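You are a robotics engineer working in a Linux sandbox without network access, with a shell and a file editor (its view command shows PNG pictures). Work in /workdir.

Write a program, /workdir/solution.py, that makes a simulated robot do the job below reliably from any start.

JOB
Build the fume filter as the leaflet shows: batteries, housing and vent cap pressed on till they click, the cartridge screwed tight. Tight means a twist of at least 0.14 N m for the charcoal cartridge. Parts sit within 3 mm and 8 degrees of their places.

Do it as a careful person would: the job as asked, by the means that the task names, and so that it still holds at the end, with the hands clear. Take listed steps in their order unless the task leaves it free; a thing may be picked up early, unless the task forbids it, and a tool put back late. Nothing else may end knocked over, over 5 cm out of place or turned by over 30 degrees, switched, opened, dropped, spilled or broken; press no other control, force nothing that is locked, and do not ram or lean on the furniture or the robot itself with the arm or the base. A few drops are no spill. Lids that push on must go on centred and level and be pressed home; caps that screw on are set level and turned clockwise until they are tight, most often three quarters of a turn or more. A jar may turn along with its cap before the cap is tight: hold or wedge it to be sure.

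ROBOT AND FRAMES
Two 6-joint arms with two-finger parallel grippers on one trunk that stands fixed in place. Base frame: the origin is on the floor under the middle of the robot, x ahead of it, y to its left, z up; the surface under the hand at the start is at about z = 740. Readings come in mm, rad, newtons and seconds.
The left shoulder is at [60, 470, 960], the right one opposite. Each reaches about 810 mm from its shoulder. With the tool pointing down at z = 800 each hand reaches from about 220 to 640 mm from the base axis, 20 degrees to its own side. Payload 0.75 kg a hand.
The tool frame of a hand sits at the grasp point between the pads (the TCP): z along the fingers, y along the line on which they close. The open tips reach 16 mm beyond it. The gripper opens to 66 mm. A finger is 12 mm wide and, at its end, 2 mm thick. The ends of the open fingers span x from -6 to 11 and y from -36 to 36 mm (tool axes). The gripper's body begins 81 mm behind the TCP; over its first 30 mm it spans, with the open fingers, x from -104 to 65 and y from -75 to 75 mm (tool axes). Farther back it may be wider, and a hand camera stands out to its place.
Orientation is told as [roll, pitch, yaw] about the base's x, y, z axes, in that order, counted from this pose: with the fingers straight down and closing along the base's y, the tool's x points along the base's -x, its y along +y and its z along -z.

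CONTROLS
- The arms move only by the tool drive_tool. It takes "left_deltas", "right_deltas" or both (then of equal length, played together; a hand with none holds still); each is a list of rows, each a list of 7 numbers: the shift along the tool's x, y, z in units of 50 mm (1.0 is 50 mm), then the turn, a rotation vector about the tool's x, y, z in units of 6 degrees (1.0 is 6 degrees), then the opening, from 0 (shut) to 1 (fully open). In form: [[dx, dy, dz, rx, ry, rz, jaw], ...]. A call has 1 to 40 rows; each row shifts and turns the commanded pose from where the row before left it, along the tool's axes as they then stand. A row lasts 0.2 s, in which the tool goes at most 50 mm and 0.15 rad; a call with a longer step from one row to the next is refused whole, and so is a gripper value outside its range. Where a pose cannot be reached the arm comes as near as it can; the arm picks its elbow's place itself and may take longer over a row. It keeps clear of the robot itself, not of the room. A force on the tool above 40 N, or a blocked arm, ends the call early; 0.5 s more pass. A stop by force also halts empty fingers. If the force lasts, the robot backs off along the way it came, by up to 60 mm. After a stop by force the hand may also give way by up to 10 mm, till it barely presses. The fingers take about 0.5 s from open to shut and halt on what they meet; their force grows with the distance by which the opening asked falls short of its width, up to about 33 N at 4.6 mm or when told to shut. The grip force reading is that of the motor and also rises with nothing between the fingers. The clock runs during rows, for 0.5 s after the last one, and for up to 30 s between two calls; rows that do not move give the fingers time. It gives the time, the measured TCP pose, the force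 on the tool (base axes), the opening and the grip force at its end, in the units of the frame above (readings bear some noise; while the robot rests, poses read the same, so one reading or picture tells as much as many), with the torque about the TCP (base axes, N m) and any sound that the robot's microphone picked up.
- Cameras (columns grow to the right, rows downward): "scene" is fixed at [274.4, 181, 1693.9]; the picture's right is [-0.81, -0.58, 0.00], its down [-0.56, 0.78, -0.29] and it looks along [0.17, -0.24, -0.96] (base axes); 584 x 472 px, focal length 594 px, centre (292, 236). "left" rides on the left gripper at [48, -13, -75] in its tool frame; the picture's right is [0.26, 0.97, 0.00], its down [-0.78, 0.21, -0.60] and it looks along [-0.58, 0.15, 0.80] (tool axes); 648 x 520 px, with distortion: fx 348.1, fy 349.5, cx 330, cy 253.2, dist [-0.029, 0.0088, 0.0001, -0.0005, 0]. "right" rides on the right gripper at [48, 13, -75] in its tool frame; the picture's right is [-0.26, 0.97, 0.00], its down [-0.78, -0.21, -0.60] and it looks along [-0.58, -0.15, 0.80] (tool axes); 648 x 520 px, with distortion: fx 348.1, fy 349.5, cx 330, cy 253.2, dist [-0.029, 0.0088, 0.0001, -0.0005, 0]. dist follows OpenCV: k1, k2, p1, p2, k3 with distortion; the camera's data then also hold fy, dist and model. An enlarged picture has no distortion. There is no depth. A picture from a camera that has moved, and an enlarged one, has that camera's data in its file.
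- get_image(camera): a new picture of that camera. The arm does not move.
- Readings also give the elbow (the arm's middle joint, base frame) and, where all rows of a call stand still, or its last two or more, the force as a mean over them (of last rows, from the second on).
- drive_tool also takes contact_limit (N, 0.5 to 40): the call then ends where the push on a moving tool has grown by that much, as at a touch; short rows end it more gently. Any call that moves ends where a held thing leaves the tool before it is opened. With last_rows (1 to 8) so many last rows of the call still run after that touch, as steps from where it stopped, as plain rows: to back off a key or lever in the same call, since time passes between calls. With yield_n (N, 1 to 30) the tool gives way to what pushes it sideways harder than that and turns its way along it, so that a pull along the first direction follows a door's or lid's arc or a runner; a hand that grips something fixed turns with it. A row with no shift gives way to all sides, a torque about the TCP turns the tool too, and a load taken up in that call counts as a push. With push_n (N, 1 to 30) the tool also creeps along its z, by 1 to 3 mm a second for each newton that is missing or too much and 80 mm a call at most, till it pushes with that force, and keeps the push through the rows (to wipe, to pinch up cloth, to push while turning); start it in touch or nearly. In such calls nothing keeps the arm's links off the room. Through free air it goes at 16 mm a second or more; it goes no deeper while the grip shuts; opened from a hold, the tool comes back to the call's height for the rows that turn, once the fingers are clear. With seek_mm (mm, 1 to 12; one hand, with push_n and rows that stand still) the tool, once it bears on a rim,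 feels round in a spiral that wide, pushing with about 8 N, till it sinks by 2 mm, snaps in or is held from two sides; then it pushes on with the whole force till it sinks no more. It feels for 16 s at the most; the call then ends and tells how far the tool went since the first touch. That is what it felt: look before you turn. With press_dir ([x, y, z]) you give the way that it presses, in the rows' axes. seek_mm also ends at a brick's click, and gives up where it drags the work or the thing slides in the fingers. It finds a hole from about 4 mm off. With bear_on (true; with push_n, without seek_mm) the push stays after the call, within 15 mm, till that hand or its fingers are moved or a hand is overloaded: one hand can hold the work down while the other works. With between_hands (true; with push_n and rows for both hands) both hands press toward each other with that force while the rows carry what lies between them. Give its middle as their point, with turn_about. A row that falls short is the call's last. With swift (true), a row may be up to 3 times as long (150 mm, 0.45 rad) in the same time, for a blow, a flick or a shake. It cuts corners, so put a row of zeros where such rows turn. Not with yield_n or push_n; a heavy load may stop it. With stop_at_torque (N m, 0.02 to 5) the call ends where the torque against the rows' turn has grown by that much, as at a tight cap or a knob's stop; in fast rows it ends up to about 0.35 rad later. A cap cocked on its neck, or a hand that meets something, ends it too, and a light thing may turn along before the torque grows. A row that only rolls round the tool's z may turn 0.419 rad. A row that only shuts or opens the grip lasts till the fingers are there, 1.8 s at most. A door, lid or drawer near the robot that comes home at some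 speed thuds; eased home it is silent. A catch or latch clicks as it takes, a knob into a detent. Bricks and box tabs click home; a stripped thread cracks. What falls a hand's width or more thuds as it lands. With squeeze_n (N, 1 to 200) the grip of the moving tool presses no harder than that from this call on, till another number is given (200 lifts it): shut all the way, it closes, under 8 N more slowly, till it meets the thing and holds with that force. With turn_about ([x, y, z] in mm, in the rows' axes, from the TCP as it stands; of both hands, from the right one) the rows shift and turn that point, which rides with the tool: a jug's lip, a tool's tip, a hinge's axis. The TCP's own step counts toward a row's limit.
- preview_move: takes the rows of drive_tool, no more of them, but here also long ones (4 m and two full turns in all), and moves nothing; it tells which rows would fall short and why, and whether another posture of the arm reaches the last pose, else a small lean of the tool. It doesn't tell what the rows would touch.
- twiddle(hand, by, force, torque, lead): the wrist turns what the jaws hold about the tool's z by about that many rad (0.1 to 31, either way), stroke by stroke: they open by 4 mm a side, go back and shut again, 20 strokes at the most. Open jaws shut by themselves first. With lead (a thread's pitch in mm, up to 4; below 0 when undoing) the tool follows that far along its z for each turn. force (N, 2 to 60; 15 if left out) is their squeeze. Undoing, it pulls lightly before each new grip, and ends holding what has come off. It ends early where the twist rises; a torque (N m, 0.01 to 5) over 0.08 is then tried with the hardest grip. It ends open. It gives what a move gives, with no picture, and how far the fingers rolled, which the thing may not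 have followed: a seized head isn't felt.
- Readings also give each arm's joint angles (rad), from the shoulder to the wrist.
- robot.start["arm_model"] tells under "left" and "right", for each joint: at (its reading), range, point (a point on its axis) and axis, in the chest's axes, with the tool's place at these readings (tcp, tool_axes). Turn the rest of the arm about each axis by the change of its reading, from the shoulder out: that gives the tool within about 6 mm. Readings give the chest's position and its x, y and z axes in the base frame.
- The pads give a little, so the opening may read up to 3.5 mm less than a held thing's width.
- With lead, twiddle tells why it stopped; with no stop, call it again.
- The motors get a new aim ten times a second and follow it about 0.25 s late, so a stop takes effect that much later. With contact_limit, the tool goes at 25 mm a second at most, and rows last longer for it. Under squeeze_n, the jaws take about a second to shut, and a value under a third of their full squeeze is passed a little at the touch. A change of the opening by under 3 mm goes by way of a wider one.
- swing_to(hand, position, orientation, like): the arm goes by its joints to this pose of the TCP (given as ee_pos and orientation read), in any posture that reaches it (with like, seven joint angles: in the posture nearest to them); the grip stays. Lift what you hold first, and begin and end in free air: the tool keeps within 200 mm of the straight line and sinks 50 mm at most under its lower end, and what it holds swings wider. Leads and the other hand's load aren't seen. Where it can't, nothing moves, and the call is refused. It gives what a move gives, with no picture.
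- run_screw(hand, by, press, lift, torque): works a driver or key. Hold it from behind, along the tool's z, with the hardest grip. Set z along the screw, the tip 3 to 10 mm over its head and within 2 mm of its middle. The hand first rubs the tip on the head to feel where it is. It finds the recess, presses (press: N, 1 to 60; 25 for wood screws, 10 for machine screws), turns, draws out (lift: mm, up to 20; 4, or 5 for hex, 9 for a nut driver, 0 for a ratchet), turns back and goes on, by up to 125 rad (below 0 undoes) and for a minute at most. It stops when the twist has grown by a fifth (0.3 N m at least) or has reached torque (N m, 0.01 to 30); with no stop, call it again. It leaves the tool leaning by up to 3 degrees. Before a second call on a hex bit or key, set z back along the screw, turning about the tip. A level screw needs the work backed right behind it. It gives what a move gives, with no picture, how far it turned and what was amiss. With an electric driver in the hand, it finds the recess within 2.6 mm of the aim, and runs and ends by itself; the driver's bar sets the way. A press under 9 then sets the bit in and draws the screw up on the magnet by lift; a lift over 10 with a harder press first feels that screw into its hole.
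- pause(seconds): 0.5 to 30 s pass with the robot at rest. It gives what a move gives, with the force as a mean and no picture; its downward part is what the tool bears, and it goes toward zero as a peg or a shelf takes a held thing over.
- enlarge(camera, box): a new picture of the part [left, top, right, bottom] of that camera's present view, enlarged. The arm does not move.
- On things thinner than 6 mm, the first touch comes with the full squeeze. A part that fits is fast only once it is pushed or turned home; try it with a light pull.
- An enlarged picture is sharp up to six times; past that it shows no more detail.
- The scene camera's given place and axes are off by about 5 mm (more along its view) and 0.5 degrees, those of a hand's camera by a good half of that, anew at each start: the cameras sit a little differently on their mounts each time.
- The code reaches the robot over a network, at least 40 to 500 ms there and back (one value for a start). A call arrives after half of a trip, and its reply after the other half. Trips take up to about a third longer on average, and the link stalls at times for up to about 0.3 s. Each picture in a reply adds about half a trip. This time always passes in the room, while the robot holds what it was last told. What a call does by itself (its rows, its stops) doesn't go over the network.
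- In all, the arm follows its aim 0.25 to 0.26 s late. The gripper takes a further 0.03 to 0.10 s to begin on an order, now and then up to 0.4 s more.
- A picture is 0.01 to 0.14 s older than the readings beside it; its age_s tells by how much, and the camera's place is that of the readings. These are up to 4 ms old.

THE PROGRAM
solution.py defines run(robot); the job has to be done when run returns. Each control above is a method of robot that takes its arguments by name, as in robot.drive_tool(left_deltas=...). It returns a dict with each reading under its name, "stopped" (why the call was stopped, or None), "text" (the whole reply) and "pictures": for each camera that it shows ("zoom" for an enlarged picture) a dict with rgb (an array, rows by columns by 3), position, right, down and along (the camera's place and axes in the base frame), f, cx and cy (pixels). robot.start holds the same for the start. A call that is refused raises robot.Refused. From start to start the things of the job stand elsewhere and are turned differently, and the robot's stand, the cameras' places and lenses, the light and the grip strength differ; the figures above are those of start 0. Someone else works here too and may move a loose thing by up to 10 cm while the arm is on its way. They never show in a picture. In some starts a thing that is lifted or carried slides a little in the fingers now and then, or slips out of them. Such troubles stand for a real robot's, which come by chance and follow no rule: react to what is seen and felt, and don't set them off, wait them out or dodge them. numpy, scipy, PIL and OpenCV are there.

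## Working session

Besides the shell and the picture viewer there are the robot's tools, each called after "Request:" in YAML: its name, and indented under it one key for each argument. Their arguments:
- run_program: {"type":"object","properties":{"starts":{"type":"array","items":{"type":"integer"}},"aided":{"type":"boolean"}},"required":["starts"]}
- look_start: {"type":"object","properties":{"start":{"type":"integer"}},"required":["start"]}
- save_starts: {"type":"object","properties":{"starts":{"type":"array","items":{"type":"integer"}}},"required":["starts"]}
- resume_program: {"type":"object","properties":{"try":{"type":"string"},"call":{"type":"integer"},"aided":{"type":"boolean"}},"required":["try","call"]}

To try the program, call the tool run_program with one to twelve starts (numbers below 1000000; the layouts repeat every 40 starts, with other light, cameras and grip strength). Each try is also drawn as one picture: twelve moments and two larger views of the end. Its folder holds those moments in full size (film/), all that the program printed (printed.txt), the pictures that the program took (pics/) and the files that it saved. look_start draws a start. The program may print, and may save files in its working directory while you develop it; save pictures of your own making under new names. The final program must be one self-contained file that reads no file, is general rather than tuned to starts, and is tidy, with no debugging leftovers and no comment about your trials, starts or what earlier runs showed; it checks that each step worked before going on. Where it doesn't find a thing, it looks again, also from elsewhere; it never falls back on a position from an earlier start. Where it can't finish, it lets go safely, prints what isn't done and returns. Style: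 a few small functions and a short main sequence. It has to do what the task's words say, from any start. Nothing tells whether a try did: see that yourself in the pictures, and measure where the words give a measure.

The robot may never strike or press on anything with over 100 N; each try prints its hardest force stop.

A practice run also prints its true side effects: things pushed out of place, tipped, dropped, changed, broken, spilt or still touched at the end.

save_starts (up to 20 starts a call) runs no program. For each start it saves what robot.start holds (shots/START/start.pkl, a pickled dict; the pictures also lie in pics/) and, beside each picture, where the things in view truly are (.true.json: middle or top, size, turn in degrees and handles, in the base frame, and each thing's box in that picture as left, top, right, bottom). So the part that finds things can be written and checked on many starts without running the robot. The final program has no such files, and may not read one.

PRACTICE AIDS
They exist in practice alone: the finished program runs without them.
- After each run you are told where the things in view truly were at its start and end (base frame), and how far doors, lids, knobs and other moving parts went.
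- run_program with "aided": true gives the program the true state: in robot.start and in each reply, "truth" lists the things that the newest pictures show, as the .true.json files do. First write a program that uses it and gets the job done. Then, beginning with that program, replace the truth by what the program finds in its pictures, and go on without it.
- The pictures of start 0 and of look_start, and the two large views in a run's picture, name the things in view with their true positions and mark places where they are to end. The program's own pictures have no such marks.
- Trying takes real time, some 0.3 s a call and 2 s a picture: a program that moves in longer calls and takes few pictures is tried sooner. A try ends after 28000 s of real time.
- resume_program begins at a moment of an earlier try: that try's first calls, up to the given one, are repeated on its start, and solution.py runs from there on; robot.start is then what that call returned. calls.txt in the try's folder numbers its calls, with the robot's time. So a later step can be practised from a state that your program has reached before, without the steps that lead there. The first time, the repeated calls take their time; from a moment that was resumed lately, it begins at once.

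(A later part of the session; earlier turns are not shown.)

```bash
cd /workdir; cat src/d_kin.py src/e_arm.py src/g_survey.py
```

```text
# ---------------------------------------------------------------- the arm's geometry

UPPER, OFFSET, FORE, HAND = 300.0, 59.5, 300.0, 199.7
LOW = np.array([-3.054, -1.815, 0.035, -3.054, -1.832, -3.054])
HIGH = np.array([3.054, 1.221, 3.106, 3.054, 2.199, 3.054])


class Chain:
    """An arm's six joints: azimuth, shoulder, elbow, forearm roll, wrist pitch and wrist roll."""

    def __init__(self, shoulder, sense):
        self.shoulder, self.sense = np.asarray(shoulder, float), sense

    def frames(self, q):
        T, frames = pose(self.shoulder), []
        links = [(0, 0, 0), (0, 0, 0), (OFFSET, 0, UPPER), (0, 0, FORE), (0, 0, 0), (0, 0, 0)]
        for k, (angle, link) in enumerate(zip(q, links)):
            axis = np.array((0, 1, 0) if k in (1, 2, 4) else (0, 0, self.sense))
            T = T @ pose(link, turn(angle * axis))
            frames.append((T[:3, 3], T[:3, :3] @ axis))
        return frames, T @ shift(z=HAND)

    def tool(self, q):
        return self.frames(q)[1]

    def jacobian(self, q):
        frames, T = self.frames(q)
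        return np.array([np.r_[np.cross(axis, T[:3, 3] - point), axis] for point, axis in frames]).T

    def joints(self, T):
        """Joint angles for a tool pose, elbow up; the elbow's is negative where the pose is too far."""
        x, y, z = T[:3, 3] - HAND * T[:3, 2] - self.shoulder
        azimuth, span, upper = np.arctan2(y, x), np.sqrt(x * x + y * y + z * z), np.hypot(UPPER, OFFSET)
        bend = np.arccos(np.clip((span ** 2 - upper ** 2 - FORE ** 2) / (2 * upper * FORE), -1, 1))
        lift = np.arctan2(np.hypot(x, y), z) - np.arctan2(FORE * np.sin(bend), upper + FORE * np.cos(bend))
        skew = np.arctan2(OFFSET, UPPER)
        (ca, cp), (sa, sp) = np.cos([azimuth, lift + bend]), np.sin([azimuth, lift + bend])
        W = np.array([[ca * cp, sa * cp, -sp], [-sa, ca, 0], [ca * sp, sa * sp, cp]]) @ T[:3, :3]
        rolls = self.sense * np.array([azimuth, np.arctan2(W[1, 2], W[0, 2]), np.arctan2(W[2, 1], -W[2, 0])])
        elbow = bend + skew if span < upper + FORE else -1.0
        return np.array([rolls[0], lift - skew, elbow, rolls[1], np.arccos(np.clip(W[2, 2], -1, 1)), rolls[2]])


# ---------------------------------------------------------------- moving an arm

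STICTION = np.array([2.0, 20.0, 7.5, 3.5, 3.5, 2.0]) * 1e-3
SAG = np.array([0.0, -11.0, 2.0, 0.0, -1.0, 0.0]) * 1e-3
STIFFNESS = np.array([300.0, 310.0, 310.0, 120.0, 120.0, 120.0]) * 1e3
ROW_UNITS = np.r_[[50.0] * 3, [deg(6)] * 3]
OPEN, WRIST = 66.0, 2.8


class Slack(NamedTuple):
    """What has to be added to the readings of a tool's place and axes."""
    place: np.ndarray
    axes: np.ndarray


class Arm:
    """One arm. Its methods speak of where the tool truly is, as its camera last measured against the readings."""

    def __init__(self, robot, hand):
        self.robot, self.hand = robot, hand
        shoulder = np.add(robot.start["arm_model"][hand]["point"][1], robot.start["chest position"])
        self.chain = Chain(shoulder, -1 if hand == "left" else 1)
        self.slack, self.sag, self.astray = Slack(np.zeros(3), np.eye(3)), SAG.copy(), False
        self.jaw, self.load, self.snaps, self.pops = OPEN, None, 0, 0
        self.take(robot.start)
        self.aim, self.led = self.read, self.chain.joints(self.read)
        self.lens = View(robot.start["pictures"][hand])
        self.calibrate(self.lens)
        self.home = self.out_of_sight(robot.start["pictures"]["scene"]["position"])

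    def out_of_sight(self, eye):
        """A resting pose in which the arm hides nothing of the bench from a camera."""
        rays = np.array([np.linspace((x, y, TABLE), eye, 30) for x in np.linspace(*BENCH[0], 5) for y in np.linspace(*BENCH[1], 8)])

        def room(T):
            frames = self.chain.frames(self.chain.joints(T))[0]
            limb = np.vstack([np.linspace(frames[2][0], frames[4][0], 6), np.linspace(frames[4][0], T[:3, 3], 4)])
            return min(norm(rays[:, :, None] - limb).min(), 110)

        return max((flat(*self.chain.shoulder[:2], -self.chain.sense * deg(a), 950) @ pose((210, 0, 0), DOWN)
                    for a in (0, 30, 60, 90)), key=room)

    def take(self, reply):
        axes = Rotation.from_euler("xyz", reply[self.hand + "_orientation"]).as_matrix() @ DOWN
        self.read, self.reply = pose(reply[self.hand + "_ee_pos"], axes), reply
        self.width = reply[self.hand + "_gripper_width"]
        self.listen(reply)
        DEBUG_reply(self)  #D

    def listen(self, reply):
        """Count the latches that were heard to take and to let go."""
        heard = " ".join(line for line in reply["text"].splitlines() if line.startswith("heard"))
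        self.snaps, self.pops = self.snaps + heard.count("snap"), self.pops + heard.count("pop")
        return reply

    @property
    def tool(self):
        return pose(self.read[:3, 3] + self.slack.place, self.slack.axes @ self.read[:3, :3])

    def fix(self, tool):
        self.slack = Slack(tool[:3, 3] - self.read[:3, 3], tool[:3, :3] @ self.read[:3, :3].T)

    def joints(self, tool):
        return self.chain.joints(pose(tool[:3, 3] - self.slack.place, self.slack.axes.T @ tool[:3, :3]))

    def drive(self, aims, **options):
        """Send commanded poses, one a row. Returns whether all of them ran."""
        for first in range(0, len(aims), 40):
            part = [self.aim] + aims[first:first + 40]
            rows = [[*map(float, twist(inv(a) @ b) / ROW_UNITS), self.jaw / OPEN] for a, b in zip(part, part[1:])]
            self.take(self.robot.drive_tool(**{self.hand + "_deltas": rows}, **options))
            self.aim = self.read if self.reply["stopped"] else part[-1]
            self.astray |= "out of reach" in self.reply["text"]
            if self.reply["stopped"]:
                return False
        return True

    def restate_aim(self):
        """In free air, name the commanded pose outright: after a row that fell short, the sum of the rows no longer tells it."""
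        angles = Rotation.from_matrix(self.aim[:3, :3] @ DOWN).as_euler("xyz")
        self.take(self.robot.swing_to(hand=self.hand, position=self.aim[:3, 3].tolist(), orientation=angles.tolist(),
                                      like=self.reply[self.hand + "_joint angles"]))
        self.astray = False

    def command(self, angles, **options):
        """Command these joint angles one after the other, in as many rows as that takes."""
        poses = [self.aim]
        for q in angles:
            start, end = poses[-1], self.chain.tool(np.clip(q, LOW, HIGH))
            count = int(np.max(norm(twist(inv(start) @ end).reshape(2, 3)) / (48, 0.145))) + 1
            poses += [between(start, end, (k + 1) / count) for k in range(count)]
        return self.drive(poses[1:], **options)

    def follow(self, path, relax=True):
        """Run through joint angles, each led by its joint's friction, and ease off at the end."""
        path = np.array([self.chain.joints(self.read), *path])
        if np.any(path[1:] < LOW) or np.any(path[1:] > HIGH):
            raise Trouble(f"the {self.hand} arm does not reach there")
        aims = list(path[1:] + self.sag + STICTION * np.tanh(np.diff(path, axis=0) / 1e-3))
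        self.led = aims[-1]
        return self.command(aims + [self.led] * 2 + [path[-1] + self.sag] * relax)

    def pushing(self, force):
        """The angles to command so that the tool pushes straight down with this force, where the last path ended."""
        return self.led - force * self.chain.jacobian(self.chain.joints(self.read))[2] / STIFFNESS

    def press(self, most):
        """Push down harder and harder, from where the last path ended, till a latch snaps."""
        snaps = self.snaps
        for force in np.arange(3, most + 1, 3):
            if not self.command([self.pushing(force)] * 2) or self.snaps > snaps:
                break
        print("    pressed", force, self.reply[self.hand + "_contact_force"])  #D

    def line(self, goal, step=12.0):
        start = self.tool
        count = int(np.max(norm(twist(inv(start) @ goal).reshape(2, 3)) / (step, 0.1))) + 1
        return [self.joints(between(start, goal, (k + 1) / count)) for k in range(count)]

    def arc(self, goal):
        """A path by the joints on which the height changes evenly."""
        a, b = self.chain.joints(self.read), self.joints(goal)
        count = int(max(norm(goal[:3, 3] - self.tool[:3, 3]) / 32, norm(b - a) / 0.14)) + 2
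        path = []
        for share in 0.5 - 0.5 * np.cos(np.linspace(0, np.pi, count + 3)[1:]):
            T = self.chain.tool(a + share * (b - a))
            T[2, 3] = max(T[2, 3], self.read[2, 3] + share * (goal[2, 3] - self.tool[2, 3]))
            q = self.chain.joints(T)
            path.append(q if q[2] > 0 else a + share * (b - a))
        return path

    def travel(self, path):
        """Follow a path through free air, and learn from the miss how the joints sag."""
        if not self.follow(path) or norm(self.chain.tool(path[-1])[:3, 3] - self.read[:3, 3]) > 35:
            raise Trouble(f"the {self.hand} arm fell short: {self.reply['stopped'] or 'out of reach'}")
        self.sag += 0.5 * np.clip(path[-1] - self.chain.joints(self.read), -0.008, 0.008)

    def move(self, goal, step=12.0):
        self.travel(self.line(goal, step))

    def rest(self):
        self.follow([self.chain.joints(self.read)])

    def grip(self, opening, squeeze=200):
        self.jaw = float(np.clip(opening, 0, OPEN))
        self.drive([self.aim] * (3 if opening else 9), squeeze_n=squeeze)

    def view(self):
        view = View(self.listen(self.robot.get_image(camera=self.hand))["pictures"][self.hand])
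        view.pose = self.tool @ self.mount
        return view

    def fingers(self):
        return finger_shape(self.width), inv(self.mount), 1.5

    def calibrate(self, view):
        """Find how the camera sits on its mount, from the fingers in its picture."""
        T = given = inv(view.pose) @ self.read
        for steps, reaches in (((-3, 3), (30, 20, 12)), ((0, -2.5, 2.5), ())):
            starts = [T @ shift(*step) for step in itertools.product(steps, repeat=3)]
            T, score = best_fit(view, finger_shape(self.width), starts, given, [2.5] * 3 + [0.004] * 3, reaches=reaches + (8, 5, 3, 2, 2))
        print("calibrated", self.hand, "%.2f" % score, show(inv(given) @ T))  #D
        self.mount = inv(T)


# ---------------------------------------------------------------- finding the parts in a picture of the whole bench

CELL, BORDER = 2.5, 40
CHART = np.stack(np.meshgrid(*(np.arange(low - CELL * BORDER, high + CELL * BORDER, CELL) for low, high in BENCH), indexing="ij"), -1)
INNER = np.s_[BORDER:-BORDER, BORDER:-BORDER]


class Chart:
    """A view redrawn as from straight above, with its colours told against the mat's."""

    def __init__(self, view):
        self.view, self.plain = view, 0.0
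        middle = norm(CHART - (420, 20)) < 140
        self.plain = np.nanmedian(self.colours(0)[middle], 0)
        mask = cv2.morphologyEx(np.uint8(self.likeness(np.zeros(3), 0) > 0.5), cv2.MORPH_OPEN, np.ones((5, 5)))
        labels = cv2.connectedComponents(mask)[1]
        self.mat = np.percentile(CHART[labels == np.bincount(labels[middle & (mask > 0)], minlength=1).argmax()], (0.3, 99.7), 0)

    def colours(self, height):
        view = self.view
        pixels = view.project(apply(inv(view.pose), np.dstack([CHART, np.full(CHART.shape[:2], TABLE + height)])))
        return np.where(view.shows(pixels, 0)[..., None], np.log(view.sample(view.smooth, pixels) + 15) - self.plain, np.nan)

    def likeness(self, colour, height):
        off = self.colours(height) - colour
        light = off.mean(-1)
        hue = norm(off - light[..., None]) / (0.06 + 0.2 * norm(colour - colour.mean()))
        return np.nan_to_num(1 / (1 + (light / 0.3) ** 2 + hue ** 2)).astype(np.float32)

    def marks(self, thing):
        """For each face that shows: where the chart has its colour, and points just inside and just outside its edge."""
        above = np.array([0, 0, 1e4])
        for face in thing.faces:
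            edge, out, _ = face.outline(above, max(4, np.ptp(face.points[:, :2], axis=0).max() / 14))
            shown = ~np.any([p.hides(above, edge - 3 * out + (0, 0, 7), 0) for p in thing.pieces if p.solid], 0)
            if shown.mean() > 0.3:
                yield self.likeness(face.tint, face.points[0, 2]), (edge - 3 * out)[shown], (edge + 4 * out)[shown]

    def by_colour(self, thing):
        """The likeliest poses of a thing, each with a score."""
        marks, places = list(self.marks(thing)), CHART[INNER]
        period = 2 * np.pi / (1 if thing.name == "chassis" else thing.kind.sides)
        yaws = [0.0] if thing.kind.sides == ROUND else np.arange(0, period, 4 / thing.radius)
        scores = np.zeros((len(yaws), *places.shape[:2]), np.float32)
        for (score, yaw), (likeness, *rings) in itertools.product(zip(scores, yaws), marks):
            for points, sign in zip(rings, (1, -1)):
                cells = np.rint(apply(spin(yaw), points)[:, :2] / CELL).astype(int) + BORDER
                score += sum(likeness[i:i + len(score), j:j + score.shape[1]] for i, j in cells) * (sign / len(cells) / len(marks))
        best = scores.max(0) - np.minimum(norm(places - places.clip(*self.mat)) / 400, 0.2)
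        for _ in range(4):
            i, j = np.unravel_index(best.argmax(), best.shape)
            yield best[i, j], flat(*places[i, j], yaws[scores[:, i, j].argmax()])
            best[norm(places - places[i, j]) < 25] = -1

    def finds(self, thing):
        """Those poses, moved onto the picture's edges and scored by them too."""
        for score, at in self.by_colour(thing):
            if score > 0.2:
                guess = inv(self.view.pose) @ at
                starts = [guess @ spin(deg(a)) for a in ((0, -30, 30) if thing.name == "fan" else (0,))]
                T, edges = best_fit(self.view, thing.pieces, starts, guess, [4, 4, 0.5, 0.01, 0.01, 0.5], reaches=(4, 3, 2, 2))
                yield score + edges, flat(*(self.view.pose @ T)[:2, 3], yaw_of(self.view.pose @ T)), thing

    def locate(self, things, known=()):
        """Give their poses to those of the things that show apart from the known ones. Returns the rest."""
        missing, known = list(things), list(known)
        finds = [find for thing in things for find in self.finds(thing)]
        for score, at, thing in sorted(finds, key=lambda find: (find[2].name != "chassis", -find[0])):
            if score > 0.85 and thing in missing and all(other.gap(apply(at, [(0, 0, 5)])) > 8 for other in known):
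                print("      found", thing.name, "%.2f" % score, show(at), "" if thing.pose is None else "%.0f" % norm(at[:2, 3] - thing.pose[:2, 3]))  #D
                thing.pose = at
                missing.remove(thing)
                known.append(thing)
        return missing
```

```bash
cd /workdir; cat src/f_plan.py
```

```text
# ---------------------------------------------------------------- the things on the table

class Grip(NamedTuple):
    yaw: float             # of the hand on the part
    width: float           # between the pads
    tips: float            # how high on the part the fingertips end
    ledge: bool = False    # the tips rest on the part
    upright: bool = False  # the hand stands right on the part's axis
    price: float = 0.0


class Kind(NamedTuple):
    size: tuple
    sides: int           # in how many turns it looks the same
    grips: tuple         # those that serve to mount it
    spare: tuple = ()    # more that serve to move it about on the mat
    seats: tuple = ()    # where it goes, on the chassis
    entry: float = 0.0   # how far above its seat it rests when it has missed
    inside: float = 0.0  # and how far at the most when it has gone in
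    press: float = 0.0   # the most newtons with which it is pressed, still held, till it clicks
    hides: bool = False  # whether it hides its seat from the camera of the hand that holds it
    sinks: float = -1.0  # how far above its seat it is lowered to


ROUND = 16
AROUND = np.arange(8) * np.pi / 8
KINDS = {
    "chassis": Kind((152, 68, 21), 2, (), (Grip(0, 47, 10, True), Grip(np.pi / 2, 47, 10, True))),
    "fan": Kind((40, 40, 20), 4, (Grip(0, 40, 9),), (), (shift(z=10),), 6, 4),
    "battery": Kind((26, 40, 22), 2, (Grip(0, 40, 8), Grip(np.pi / 2, 26, 8, price=1.5)), (),
                    (shift(45, 0, 10.5), shift(-45, 0, 10.5)), 6.5, 5.2, 27),
    "housing": Kind((140, 56, 40), 2, (Grip(0, 56, 10),), tuple(Grip(yaw, 32, 30, True, price=1.5) for yaw in AROUND),
                    (shift(z=10.5),), 10, 4.5, 33, True),
    "cartridge": Kind((50, 50, 57), ROUND, (Grip(0, 50, 26, upright=True),), (Grip(0, 50, 26),), (shift(z=42.5),),
                      9, 7.5, hides=True, sinks=3.5),
    "dust filter": Kind((34, 34, 20), ROUND, (Grip(0, 34, 11),), (), (shift(z=92.5),), 7, 4),
    "vent cap": Kind((50, 50, 25), ROUND, (Grip(0, 50, 9),), (), (shift(z=92.5),), 7, 5),
}
CLICKING = ("battery", "housing", "vent cap")
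ON_HOUSING = (Grip(np.pi / 2, 54, 40.7, True),)
ON_CAP = tuple(Grip(yaw, 12, 117.5, True) for yaw in AROUND)
ON_CARTRIDGE = tuple(Grip(yaw, 50, 70, upright=True) for yaw in AROUND)


class Thing:
    """A part, with the parts that have been mounted on it."""

    def __init__(self, name, at=None):
        self.name, self.kind, self.pose = name, KINDS[name], at
        self.pieces, self.faces, self.top = SHAPES[name], FACES[name], self.kind.size[2]
        self.grips, self.radius = self.kind.grips + self.kind.spare, norm(self.pieces[0].points[:, :2]).max()
        corners = np.array(oblong(*self.kind.size[:2], 5, self.radius * (self.kind.sides == ROUND)))
        self.rim = np.vstack([*np.linspace(corners, np.roll(corners, 1, 0), 10), corners * (0.5, 0, 1)])

    def plus(self, part, seat):
        built = copy.copy(self)
        built.pieces = self.pieces + [piece.moved(seat) for piece in part.pieces]
        built.faces = self.faces + [face.moved(seat) for face in part.faces]
        built.top = max(self.top, seat[2, 3] + part.top)
        if part.name == "battery":
            built.grips = self.grips[:1]
        if part.name == "housing":
            built.grips = [grip._replace(tips=grip.tips + seat[2, 3]) for grip in part.kind.grips]
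        return built

    def gap(self, points, most=25.0):
        local = apply(inv(self.pose), points)
        local = local[(local[:, 2] < self.top + most) & (norm(local[:, :2]) < self.radius + most)]
        solid = [p.planes for p in self.pieces if p.solid and len(local)]
        return min([most] + [(local @ planes[:, :3].T + planes[:, 3]).max(1).min() for planes in solid])


class Bench:
    """The arms, the assembly, the parts that are still loose, and how far the work has got."""

    def __init__(self, robot):
        self.robot, self.arms = robot, [Arm(robot, hand) for hand in HANDS]
        self.scene, self.mat = View(robot.start["pictures"]["scene"]), None
        self.steps = [(name, seat) for name, kind in KINDS.items() for seat in kind.seats]
        self.base, self.loose = Thing("chassis"), [Thing(name) for name, _ in self.steps]
        self.clicks, self.untight, self.troubles = 0, False, 0

    def others(self, *things):
        return [other for other in (self.base, *self.loose) if other not in things and other.pose is not None]

    def on_mat(self, points):
        return np.abs(points[:, :2] - points[:, :2].clip(*self.mat)).max() < 8 and points[:, 0].min() > 255

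    def distances(self, place):
        return sorted(norm(place[:2, 3] - (arm.chain.shoulder + arm.slack.place)[:2]) for arm in self.arms)

    def latched(self):
        return sum(arm.snaps - arm.pops for arm in self.arms)

    def unlatched(self):
        return self.latched() < self.clicks

    def too_far_to_screw(self):
        needed = self.untight or any(part.name == "cartridge" for part in self.loose)
        return needed and self.distances(self.base.pose)[0] > UPRIGHT_REACH

    def undone(self):
        return (["pressing the parts home"] * self.unlatched() + ["tightening the cartridge"] * self.untight
                + ["mounting the " + name for name, _ in self.steps])


# ---------------------------------------------------------------- choosing a hand and a grasp

PADS = 10.0
NO_WAY, STOPOVER = 40.0, 3.0
LEANS = deg([0, 8, 16, 24, 32, 40, -10, -20, -30])
UPRIGHT_REACH = 572.0  # from the shoulder


class Grasp(NamedTuple):
    cost: float
    thing: Thing = None
    arm: Arm = None
    grip: Grip = None
    hold: np.ndarray = None   # the part's pose in the tool's frame
    start: np.ndarray = None  # its pose where it is taken and where it is put, each in the turn that suits the arm
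    end: np.ndarray = None
    mounts: bool = False      # whether that end is its seat


def cheapest(grasps):
    return min(grasps, key=lambda grasp: grasp.cost, default=Grasp(NO_WAY))


@functools.lru_cache(None)
def hand_points(opening):
    """Points all over the fingers and on the front of the gripper's body, in the tool's frame."""
    points = [(x, y, z) for x in np.linspace(-104, 65, 10) for y in np.linspace(-75, 75, 9) for z in (-81, -111)]
    for z in np.r_[16:-30:-6, -30:-81:-12]:
        low, high, thick = (np.interp(z, (-80, -30, 16), v) for v in ((-36, -18, -1.5), (34, 18, 9), (36, 23, 1)))
        points += [(x, side * (opening / 2 + y), z) for x in np.linspace(low, high, 4) for y in (0, thick) for side in (1, -1)]
    return np.array(points)


def opening_for(grip):
    return min(grip.width + (12 if grip.ledge else 20), OPEN)


def holds(grips):
    """The ways to hold a part: a price, the grip, and the part's pose in the tool's frame."""
    for grip in grips:
        for lean in LEANS[:1] if grip.upright else LEANS:
            height = grip.tips + (16 - PADS) * np.cos(lean) + 5.2 * abs(np.sin(lean))
            tool = spin(grip.yaw) @ pose((0, 0, height), turn((0, -lean, 0)) @ DOWN) @ shift(0 if grip.upright else -3.75, 0, -PADS)
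            yield grip.price + (lean / 0.45) ** 2 + 0.5 * (lean < 0), grip, inv(tool)


def strain(arm, tool):
    """How awkward it is for the arm to have the tool here, and somewhat higher."""
    price = 0.0
    for q in (arm.joints(tool), arm.joints(shift(z=55) @ tool)):
        room = np.minimum(q - LOW, HIGH - q).min()
        if q[2] < 0.55 or room < 0.05 or q[4] < 0.3:
            return np.inf
        price += 5 * max(1.15 - q[2], 0) ** 2 + max(0.6 - room, 0) + 20 * max(0.14 - room, 0) + 0.02 * q[5] ** 2
    return price if apply(tool, [(0, 0, -90), (0, 0, -HAND)])[:, 0].min() > 245 else np.inf


def crowding(tool, opening, wall, loose, base):
    """A price for the hand's coming near the loose things, the assembly or the leaflet that leans back from `wall`."""
    points = apply(tool, hand_points(opening))
    leaflet = np.min(wall + 0.65 * (points[:, 2] - TABLE) - points[:, 0])
    least = min([leaflet, 4 * base.gap(points) + 4 if base else 25] + [thing.gap(points) for thing in loose])
    return np.inf if least < 3 else max(18 - least, 0) ** 2 / 50


def easiest(grasp, place, loose, base=None, limit=NO_WAY, sides=None):
    """Of the turns in which a part looks the same at a place (on the base, or else on the mat), the easiest, with its price."""
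    turned = [place @ spin(a) for a in np.linspace(0, 2 * np.pi, sides or grasp.thing.kind.sides, endpoint=False)]
    opening, weight = (grasp.grip.width + 6, 1.5) if base else (opening_for(grasp.grip), 1.0)
    wall = max(555.0, apply(place, grasp.thing.rim)[:, 0].max() + 10)
    best = limit, None
    for price, k in sorted((weight * strain(grasp.arm, T @ inv(grasp.hold)), k) for k, T in enumerate(turned)):
        if price < best[0]:
            price += crowding(turned[k] @ inv(grasp.hold), opening, wall, loose, base)
            best = min(best, (price, turned[k]), key=lambda choice: choice[0])
    return best


def grasps_at(bench, thing, grips, seat=None):
    """All ways to hold a thing where it lies, or at a seat, the cheapest first."""
    found, base = [], bench.base
    site = (thing.pose, bench.others(thing)) if seat is None else (base.pose @ seat, bench.others(thing, base), base)
    for (price, grip, hold), arm in itertools.product(holds(grips), bench.arms):
        cost, start = easiest(Grasp(0, thing, arm, grip, hold), *site)
        if start is not None:
            found.append(Grasp(price + cost, thing, arm, grip, hold, start))
    return sorted(found, key=lambda grasp: grasp.cost)


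def best_to(grasps, place, loose, base=None, limit=NO_WAY):
    """The best of these grasps to take a part on to a place; one without an arm if none stays under the limit."""
    best = Grasp(limit)
    for grasp in grasps:
        if grasp.cost < best.cost:
            cost, end = easiest(grasp, place, loose, base, best.cost - grasp.cost)
            best = best if end is None else grasp._replace(cost=grasp.cost + cost, end=end, mounts=base is not None)
    return best


def free_spots(bench, thing, ghosts=()):
    """Poses for a part on the mat where nothing is in its way, each with the room around it."""
    turns = {2: 6, 4: 3, ROUND: 1}[thing.kind.sides]
    for x, y, k in itertools.product(range(290, 516, 25), range(-200, 201, 25), range(turns)):
        spot = flat(x, y, 2 * np.pi / thing.kind.sides * k / turns)
        points = apply(spot, thing.rim)
        room = min(other.gap(points, 45) for other in [*bench.others(thing), *ghosts]) if bench.on_mat(points) else 0
        if room > 15:
            yield room, spot


def route(bench, thing, seat):
    """The first grasp on a part's way to its seat, priced for the whole way. It may end at a stopover on the mat."""
    base, others = bench.base, bench.others(thing)
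    best = best_to(grasps_at(bench, thing, thing.kind.grips), base.pose @ seat, bench.others(thing, base), base)
    if best.cost > STOPOVER:
        outs, ins = grasps_at(bench, thing, thing.grips)[:8], grasps_at(bench, thing, thing.kind.grips, seat)[:6]
        for room, spot in free_spots(bench, thing):
            rest = STOPOVER + (45 - room) / 30 + best_to(ins, spot, others, limit=best.cost - STOPOVER).cost
            first = best_to(outs, spot, others, limit=2 * (best.cost - rest))
            best = first._replace(cost=rest + first.cost / 2) if first.arm else best
    return best


def to_better_place(bench, thing, grasps, ghosts=()):
    """Of these grasps, the one that best takes a part to a free spot within easy reach."""
    best = Grasp(2 * NO_WAY)
    for room, spot in free_spots(bench, thing, ghosts):
        near, far = bench.distances(spot)
        remote = (max(near - 535, 0) + 0.5 * (far - 500) + 2 * (45 - room)) / 16
        grasp = best_to(grasps, spot, bench.others(thing), limit=best.cost - remote)
        best = grasp._replace(cost=grasp.cost + remote) if grasp.arm else best
    return best


def clear_away(bench, parts, ghosts=()):
    """A grasp that takes the first of these parts that can be taken to a better place."""
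    for part in parts:
        grasp = to_better_place(bench, part, grasps_at(bench, part, part.grips)[:8], ghosts)
        if grasp.arm:
            return grasp
    raise Trouble("there is no way to get at the next part")


def nearest(bench, thing, place):
    """The loose parts that stand near a thing at a place, the nearest first."""
    gaps = {part: part.gap(apply(place, thing.rim), 100) for part in bench.others(thing, bench.base)}
    return sorted((part for part in gaps if gaps[part] < 80), key=gaps.get)


def bring_near(bench):
    """A grasp that slides the assembly to where a hand can stand upright on it, or that first clears its way."""
    base, ways = bench.base, []
    gaps = {part: part.gap(apply(base.pose, base.rim)) for part in bench.loose}
    for step in itertools.product(range(-180, 181, 15), repeat=2):
        path = [shift(*point) for point in np.linspace((0, 0), step, 7)[1:]]
        near = bench.distances(path[-1] @ base.pose)[0]
        if near < UPRIGHT_REACH - 17 and bench.on_mat(apply(path[-1] @ base.pose, base.rim)):
            swept = np.vstack([apply(T @ base.pose, base.rim) for T in path])
            blockers = [part for part in bench.loose if part.gap(swept) < min(14, gaps[part] - 1)]
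            squeezed = sum(25 - part.gap(swept[-len(base.rim):]) for part in bench.loose if part not in blockers)
            ways.append(((norm(np.array(step)) + 2 * max(near - 530, 0) + 2 * squeezed) / 40 + 8 * len(blockers), path, blockers))
    ways, grasps = sorted(ways, key=lambda way: way[0])[:20], grasps_at(bench, base, base.grips)[:8]
    if ways and ways[0][2]:
        return clear_away(bench, ways[0][2], [Thing("chassis", T @ base.pose) for T in ways[0][1]])
    best = cheapest(grasp._replace(cost=price + grasp.cost + max(easiest(grasp, T @ grasp.start, bench.loose, sides=1)[0] for T in path),
                                   end=path[-1] @ grasp.start)
                    for (price, path, blockers), grasp in itertools.product(ways, grasps) if not blockers)
    return best if best.cost < NO_WAY else clear_away(bench, nearest(bench, base, base.pose))


def next_grasp(bench):
    """What to take next, and where to."""
    base, (name, seat) = bench.base, bench.steps[0]
    if bench.too_far_to_screw():
        return bring_near(bench)
    parts = [part for part in bench.loose if part.name == name]
    best = cheapest(route(bench, part, seat) for part in parts)
    if best.arm:
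        return best
    crowded = base.pose @ seat if grasps_at(bench, parts[0], parts[0].grips) else parts[0].pose
    return clear_away(bench, nearest(bench, parts[0], crowded))
```

```bash
cd /workdir; cat src/h_job.py
```

```text
# ---------------------------------------------------------------- what the hand's camera tells

# How far a thing may lie from where it is expected: at first sight, with the arm's slack known, and from one look to the next.
UNSEEN, ROUGH, CLOSE = (12, 12, 12, 0.05, 0.05, 0.1), (12, 12, 5, 0.025, 0.025, 0.05), (2, 2, 2, 0.01, 0.01, 0.015)


def sight(arm, view, thing, blockers, spread):
    """Find a thing on the table near where the map has it, and correct the map and the arm's slack by it."""
    guess, wide = inv(view.pose) @ thing.pose, spread != CLOSE
    starts = [guess] + slide(view, thing.pieces, guess, 90 if wide else 24, blockers, 4 if wide else 1)
    T, score = best_fit(view, thing.pieces, starts, guess, spread, blockers, reaches=(16, 12) * wide + (10, 7, 5, 3, 2, 2))
    if thing.name == "vent cap":
        T, score = best_fit(view, thing.pieces, [T @ spin(deg(a)) for a in (0, -7.5, 7.5)], guess, spread[:5] + (1,), blockers)
    DEBUG_draw(view, [(thing.pieces, T, blockers)], "see " + thing.name)  #D
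    if score < (0.47 if wide else 0.25):
        raise Trouble(f"the {thing.name} is not where it was")
    seen = view.pose @ T
    turned = thing.kind.sides == ROUND or abs(wrap(yaw_of(seen) - yaw_of(thing.pose))) > deg(8)
    before = thing.pose  #D
    yaw = yaw_of(seen if turned else thing.pose)
    place = arm.tool[:2, 3] - (spin(yaw) @ inv(T) @ inv(arm.mount))[:2, 3]
    thing.pose = flat(*(place + 0.6 * wide * (thing.pose[:2, 3] - place)), yaw)
    arm.fix(thing.pose @ inv(T) @ inv(arm.mount))
    print("      sight", thing.name, "%.2f" % score, "moved", show(inv(before) @ thing.pose), "slack", show(pose(*arm.slack)))  #D


def in_hand(arm, view, thing, hold):
    """Where a part now sits between the fingers. It can slide along the pads and turn about the line they close on."""
    pads = inv(hold) @ shift(z=PADS)
    axes = np.array([twist(pads @ untwist(v) @ inv(pads)) for v in np.eye(6) * 1e-3]).T * 1e3
    own = np.diag([0, 0, 0, 0, 0, 0.01 * (thing.kind.sides == ROUND)])
    tight, wide = (axes @ np.diag(np.square([mm, across, mm, 0.006, rad, 0.006])) @ axes.T + own
                   for mm, across, rad in ((0.7, 0.3, 0.015), (6, 1.2, 0.2)))
    guess, blockers = inv(arm.mount) @ hold, [arm.fingers()]
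    T, score = refine(view, thing.pieces, guess, guess, tight, blockers, (4, 3, 2, 2))
    if score < 0.92:
        starts = [guess] + slide(view, thing.pieces, guess, 40, blockers, 2)
        other = best_fit(view, thing.pieces, starts, guess, wide, blockers)
        T, score = other if other[1] > np.clip(0.72, score + 0.1, score + 0.2) else (T, score)
    DEBUG_draw(view, [(thing.pieces, T, blockers)], "held " + thing.name)  #D
    print("      held", thing.name, "%.2f" % score, "change", show(inv(guess) @ T), "width", arm.width)  #D
    if score < 0.3 or arm.width < 15:
        raise Trouble(f"the {thing.name} is not in the hand")
    return arm.mount @ T


def lie(arm, part, base, seat):
    """How the part that was mounted last lies to its seat."""
    view = arm.view()
    sight(arm, view, base, [arm.fingers(), (part.pieces, inv(view.pose) @ base.pose @ seat, 4.0)], CLOSE)
    camera = inv(arm.tool @ arm.mount)
    guess, blockers = camera @ base.pose @ seat, [arm.fingers(), (base.pieces[:-len(part.pieces)], camera @ base.pose, -0.5)]
    T, score = best_fit(view, part.pieces, [guess @ shift(z=z) for z in (0, 3, 6)], guess, [1.5, 1.5, 4, 0.04, 0.04, 0.04], blockers, reaches=(6, 4, 3, 2))
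    DEBUG_draw(view, [(part.pieces, T, blockers)], "lie " + part.name)  #D
    print("      lie", part.name, "%.2f" % score, show(inv(guess) @ T))  #D
    if score < 0.3:
        raise Trouble(f"the {part.name} is not on its seat")
    return inv(guess) @ T


def within(error, millimetres, degrees):
    return norm(error[:2, 3]) < millimetres and norm(turn_of(error)) < deg(degrees)


def seated(part, error, millimetres, degrees):
    return error[2, 3] < part.kind.inside and within(error, millimetres, degrees)


# ---------------------------------------------------------------- taking and placing

SEARCH = ((0, 0), (0, 0), (1.5, 1.5), (-1.5, -1.5), (1.5, -1.5), (-1.5, 1.5))  # where a seat is tried for, in turn
LIGHT_GRIP = 7  # N: too light to pull the housing off by the cartridge


def carry(arm, goal, things, load=np.zeros((0, 3))):
    """Lift the hand over what stands along its way, go to above the goal, and come down to it."""
    points = np.vstack([hand_points(OPEN), load])
    if norm(goal[:2, 3] - arm.tool[:2, 3]) < 25 and norm(turn_of(inv(goal) @ arm.tool)) < 0.2:
        return arm.move(goal)
    trace = np.array([arm.chain.tool(q)[:2, 3] for q in arm.arc(goal)])
    top = max([0] + [thing.top for thing in things if norm(trace - thing.pose[:2, 3]).min() < thing.radius + 100])
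    start, end = (shift(z=max(TABLE + top + 25 - apply(T, points)[:, 2].min(), 0)) @ T for T in (arm.tool, goal))
    if norm(start[:3, 3] - arm.tool[:3, 3]) > 1:
        arm.move(start, 20)
    arm.travel(arm.arc(end))
    if norm(end[:3, 3] - goal[:3, 3]) > 1:
        arm.move(goal, 20)


def reach(grasp, others):
    """Bring the open fingers around a thing, or down on its ledge. Returns the thing's pose in the tool's frame."""
    arm, thing, grip = grasp.arm, grasp.thing, grasp.grip
    turned, over = inv(thing.pose) @ grasp.start, thing.top - grip.tips + 7

    def goal(rise):
        return shift(z=rise) @ thing.pose @ turned @ inv(grasp.hold)

    arm.jaw = opening_for(grip)
    carry(arm, goal(over) @ shift(z=-30), [thing, *others])
    sight(arm, arm.view(), thing, [arm.fingers()], UNSEEN)
    for rise in (over, 4 * grip.ledge):
        for _ in range(4):
            arm.move(goal(rise), 8)
            sight(arm, arm.view(), thing, [arm.fingers()], CLOSE)
            error = inv(grasp.hold) @ inv(goal(rise)) @ arm.tool @ grasp.hold
            print("    reach", thing.name, rise, show(error))  #D
            if within(error, 2, 2) and (rise or abs(error[2, 3]) < 2.5):
                break
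    if grip.ledge:
        arm.follow(arm.line(goal(-2), 3), relax=False)
    return untwist(twist(inv(arm.tool) @ goal(0)) * (1, 0, 1, 0, 1, 0)) @ grasp.hold


def take_hold(grasp, others):
    arm, hold = grasp.arm, reach(grasp, others)
    if grasp.grip.ledge:
        arm.rest()
    arm.grip(0)
    print("    gripped", arm.width, arm.reply[arm.hand + "_grasp_force"])  #D
    if abs(arm.width + 1.2 - grasp.grip.width) > 3:
        raise Trouble(f"the fingers missed the {grasp.thing.name}")
    return hold


def pick(grasp, others):
    """Take a part from the table. Returns its pose in the tool's frame."""
    arm, hold = grasp.arm, take_hold(grasp, others)
    arm.load = grasp._replace(cost=0, hold=hold)
    arm.move(shift(z=15) @ arm.tool)
    return in_hand(arm, arm.view(), grasp.thing, hold)


def let_go(arm):
    arm.rest()
    arm.grip(arm.width + 9)


def withdraw(arm):
    arm.load = None
    arm.move(shift(z=45) @ arm.tool)


def drag(grasp, others):
    """Slide the assembly along the mat; it is too heavy to lift."""
    take_hold(grasp, others)
    grasp.arm.follow(grasp.arm.line(shift(*(grasp.end - grasp.start)[:2, 3]) @ grasp.arm.tool, 6))
    print("    dragged", grasp.arm.reply[grasp.arm.hand + "_contact_force"], grasp.arm.width)  #D
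    let_go(grasp.arm)
    withdraw(grasp.arm)


def set_down(grasp, hold, others):
    """Stand a held part on the mat."""
    arm, thing, spot = grasp.arm, grasp.thing, grasp.end
    carry(arm, shift(z=12) @ spot @ inv(hold), others, apply(hold, thing.pieces[0].points))
    with contextlib.suppress(Trouble):
        hold = in_hand(arm, arm.view(), thing, hold)
    arm.follow(arm.line(shift(z=-4) @ spot @ inv(hold), 4), relax=False)
    stands = arm.tool @ hold
    print("    set down", show(inv(spot) @ stands), arm.reply[arm.hand + "_contact_force"])  #D
    if stands[2, 3] > TABLE + 9:
        raise Trouble(f"something lies where the {thing.name} was to stand")
    thing.pose = flat(*stands[:2, 3], yaw_of(stands))
    let_go(arm)
    withdraw(arm)


def look(arm, thing, hold, base, spread=CLOSE):
    """Take one picture of the held part and, unless it hides that, of the assembly. Returns the part's pose in the hand."""
    view = arm.view()
    hold = in_hand(arm, view, thing, hold)
    if spread != CLOSE or not thing.kind.hides:
        sight(arm, view, base, [arm.fingers(), (thing.pieces, inv(arm.mount) @ hold, 1.0)], spread)
    return hold


def rehearse(grasp, base, seat, others):
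    """Look at a seat with the empty hand, from where it will hold the part. Returns the assembly's pose and the arm's slack there."""
    arm = grasp.arm
    arm.jaw = OPEN
    for rise, spread in ((45, UNSEEN), (4, CLOSE), (4, CLOSE)):
        carry(arm, shift(z=grasp.thing.kind.entry + rise) @ base.pose @ seat @ inv(grasp.hold), [base, *others])
        sight(arm, arm.view(), base, [arm.fingers()], spread)
    return base.pose, arm.slack


def vantage(arm, goal, thing, hold, base, others):
    """The pose near a goal from which the camera learns most about the assembly, past the fingers and the held part."""
    blockers = [arm.fingers(), (thing.pieces, inv(arm.mount) @ hold, 6.0)]
    load, heading = apply(hold, thing.rim - (0, 0, 5)), spin(yaw_of(goal @ pose(axes=DOWN)))

    def worth(tool):
        q, T = arm.joints(tool), inv(tool @ arm.mount) @ base.pose
        room = min([25] + [other.gap(apply(tool, np.vstack([load, hand_points(OPEN)]))) for other in others])
        outline = Outline(arm.lens, base.pieces, T, blockers, 8.0)
        if room < 20 or q[2] < 0.55 or np.minimum(q - LOW, HIGH - q).min() < 0.05 or len(outline.points) < 12:
            return -np.inf
        J = leverage(arm.lens, outline, T)[arm.lens.shows(outline.pixels, 30)] * ROUGH
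        return np.linalg.slogdet(J.T @ J / 16 + np.eye(6))[1] - norm(tool[:3, 3] - goal[:3, 3]) / 25

    offsets = itertools.product((50, 30, 10), (0, 25, -25, -50), (0, -30, 30, -55, 55, -80, 80))
    return max((shift(*apply(heading, (x, y, z))) @ goal for z, x, y in offsets), key=worth)


def bring_over(arm, thing, hold, base, seat, others, rehearsed):
    """Carry a held part to above its seat, with a look at the assembly on the way. Returns the part's pose in the hand."""
    def goal():
        return shift(z=max(base.top - seat[2, 3], thing.kind.entry) + 8) @ base.pose @ seat @ inv(hold)

    load = apply(hold, thing.pieces[0].points)
    base.pose, arm.slack = rehearsed or (base.pose, arm.slack)
    carry(arm, vantage(arm, goal(), thing, hold, base, others), [base, *others], load)
    print("    vantage", show(inv(goal()) @ arm.tool))  #D
    expected, hold = inv(arm.tool) @ base.pose, look(arm, thing, hold, base, ROUGH)
    if rehearsed:
        print("    check", show(inv(expected) @ inv(arm.tool) @ base.pose))  #D
        if not within(inv(expected) @ inv(arm.tool) @ base.pose, 9, 6):
            raise Trouble("the assembly has been moved")
        base.pose, arm.slack = rehearsed
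    carry(arm, goal(), others, load)
    return hold


def line_up(arm, thing, hold, base, seat):
    """Bring a held part to just above its seat. Returns its pose in the hand."""
    for _ in range(7):
        arm.move(shift(z=thing.kind.entry + 4) @ base.pose @ seat @ inv(hold), 8)
        hold = look(arm, thing, hold, base)
        print("    line_up", show(inv(base.pose @ seat) @ arm.tool @ hold))  #D
        if within(inv(base.pose @ seat) @ arm.tool @ hold, 0.8, 1.2):
            break
    return hold


def insert(arm, thing, hold, base, seat):
    """Lower a held part into its seat and, if it is one to be pressed, press it till it clicks. Returns whether it clicked."""
    snaps = arm.snaps
    for offset in SEARCH:
        hold = line_up(arm, thing, hold, base, seat @ shift(*offset))
        if thing.name == "cartridge":
            arm.grip(0, LIGHT_GRIP)
        arm.follow(arm.line(base.pose @ seat @ shift(*offset, thing.kind.sinks) @ inv(hold), 2.5), relax=False)
        if arm.snaps == snaps:
            hold = look(arm, thing, hold, base)
        error = inv(base.pose @ seat) @ arm.tool @ hold
        print("    DOWN", thing.name, show(error), arm.reply[arm.hand + "_contact_force"])  #D
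        if arm.snaps == snaps and thing.kind.press and seated(thing, error, 4, 3):
            arm.press(thing.kind.press)
        if arm.snaps > snaps or not thing.kind.press and seated(thing, error, 2.5, 4):
            return arm.snaps > snaps
        print("    MISSED")  #D
        arm.move(shift(z=thing.kind.entry + 8) @ arm.tool)
    raise Trouble(f"the {thing.name} does not go in")


# ---------------------------------------------------------------- screwing the cartridge on

def wind(arm, q, angle):
    """Command the wrist to turn on clockwise from the angles q, which follow. Returns the twist that it then feels."""
    start = q.copy()
    q[5] += angle * arm.chain.sense
    if not arm.command([(start + q) / 2, q, q]):
        raise Trouble("the cartridge could not be turned")
    print(" %.2f" % -np.dot(arm.reply[arm.hand + "_wrist_torque"], arm.read[:3, 2]), end="")  #D
    return -np.dot(arm.reply[arm.hand + "_wrist_torque"], arm.read[:3, 2])


def stroke(arm):
    """Turn the cartridge as far as the wrist goes. Returns whether it ran home."""
    arm.grip(0, LIGHT_GRIP)
    arm.rest()
    q, stiff = arm.chain.joints(arm.read) + arm.sag, 0
    while q[5] * arm.chain.sense < WRIST - 0.8 and stiff < 3:
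        stiff = stiff + 1 if wind(arm, q, 0.05 if stiff else 0.3) > TIGHT else 0
    print("  stroke", arm.reply[arm.hand + "_contact_force"], arm.width)  #D
    return stiff == 3


def tighten(arm):
    """Give it a last firm twist, pushing down so that the chassis stays. Returns whether the twist was well over tight."""
    arm.grip(0, 18)
    arm.follow(arm.line(shift(z=-2) @ arm.tool, 2), relax=False)
    q, twists = arm.pushing(6), [0.0, 0.0]
    while len(twists) < 12 and twists[-2] < 2.5 * TIGHT:
        twists = sorted(twists + [wind(arm, q, 0.05)])
    print("  TIGHTEN", ["%.2f" % t for t in twists[-2:]], arm.reply[arm.hand + "_contact_force"], arm.width)  #D
    return twists[-2] > 1.7 * TIGHT


def new_stroke(arm, part, base, seat):
    """Open the hand, turn the wrist back and centre the fingers on the cartridge again."""
    hold = next(holds(part.kind.grips))[2]

    def centred(error):
        place = base.pose @ seat @ shift(z=error[2, 3])
        return place @ spin(yaw_of(inv(place) @ arm.tool @ hold)) @ inv(hold)

    arm.grip(OPEN)
    q = arm.joints(centred(lie(arm, part, base, seat)))
    arm.travel([np.r_[q[:5], a] for a in np.linspace(arm.chain.joints(arm.read)[5], -WRIST * arm.chain.sense, 40)])
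    for _ in range(3):
        goal = centred(lie(arm, part, base, seat))
        print("    centre", show(inv(goal) @ arm.tool))  #D
        if within(inv(goal) @ arm.tool, 1.2, 1.5):
            break
        arm.move(goal)


def screw(bench, arm):
    """Screw down the cartridge that the hand is around, till it is tight or the housing's latch is heard to let go."""
    part, seat = Thing("cartridge"), KINDS["cartridge"].seats[0]
    for _ in range(7):
        if stroke(arm) and not bench.unlatched() and lie(arm, part, bench.base, seat)[2, 3] < 3:
            bench.untight = not tighten(arm)
        if bench.unlatched() or not bench.untight:
            arm.grip(OPEN)
            return withdraw(arm)
        new_stroke(arm, part, bench.base, seat)
    raise Trouble("the cartridge does not tighten")
```

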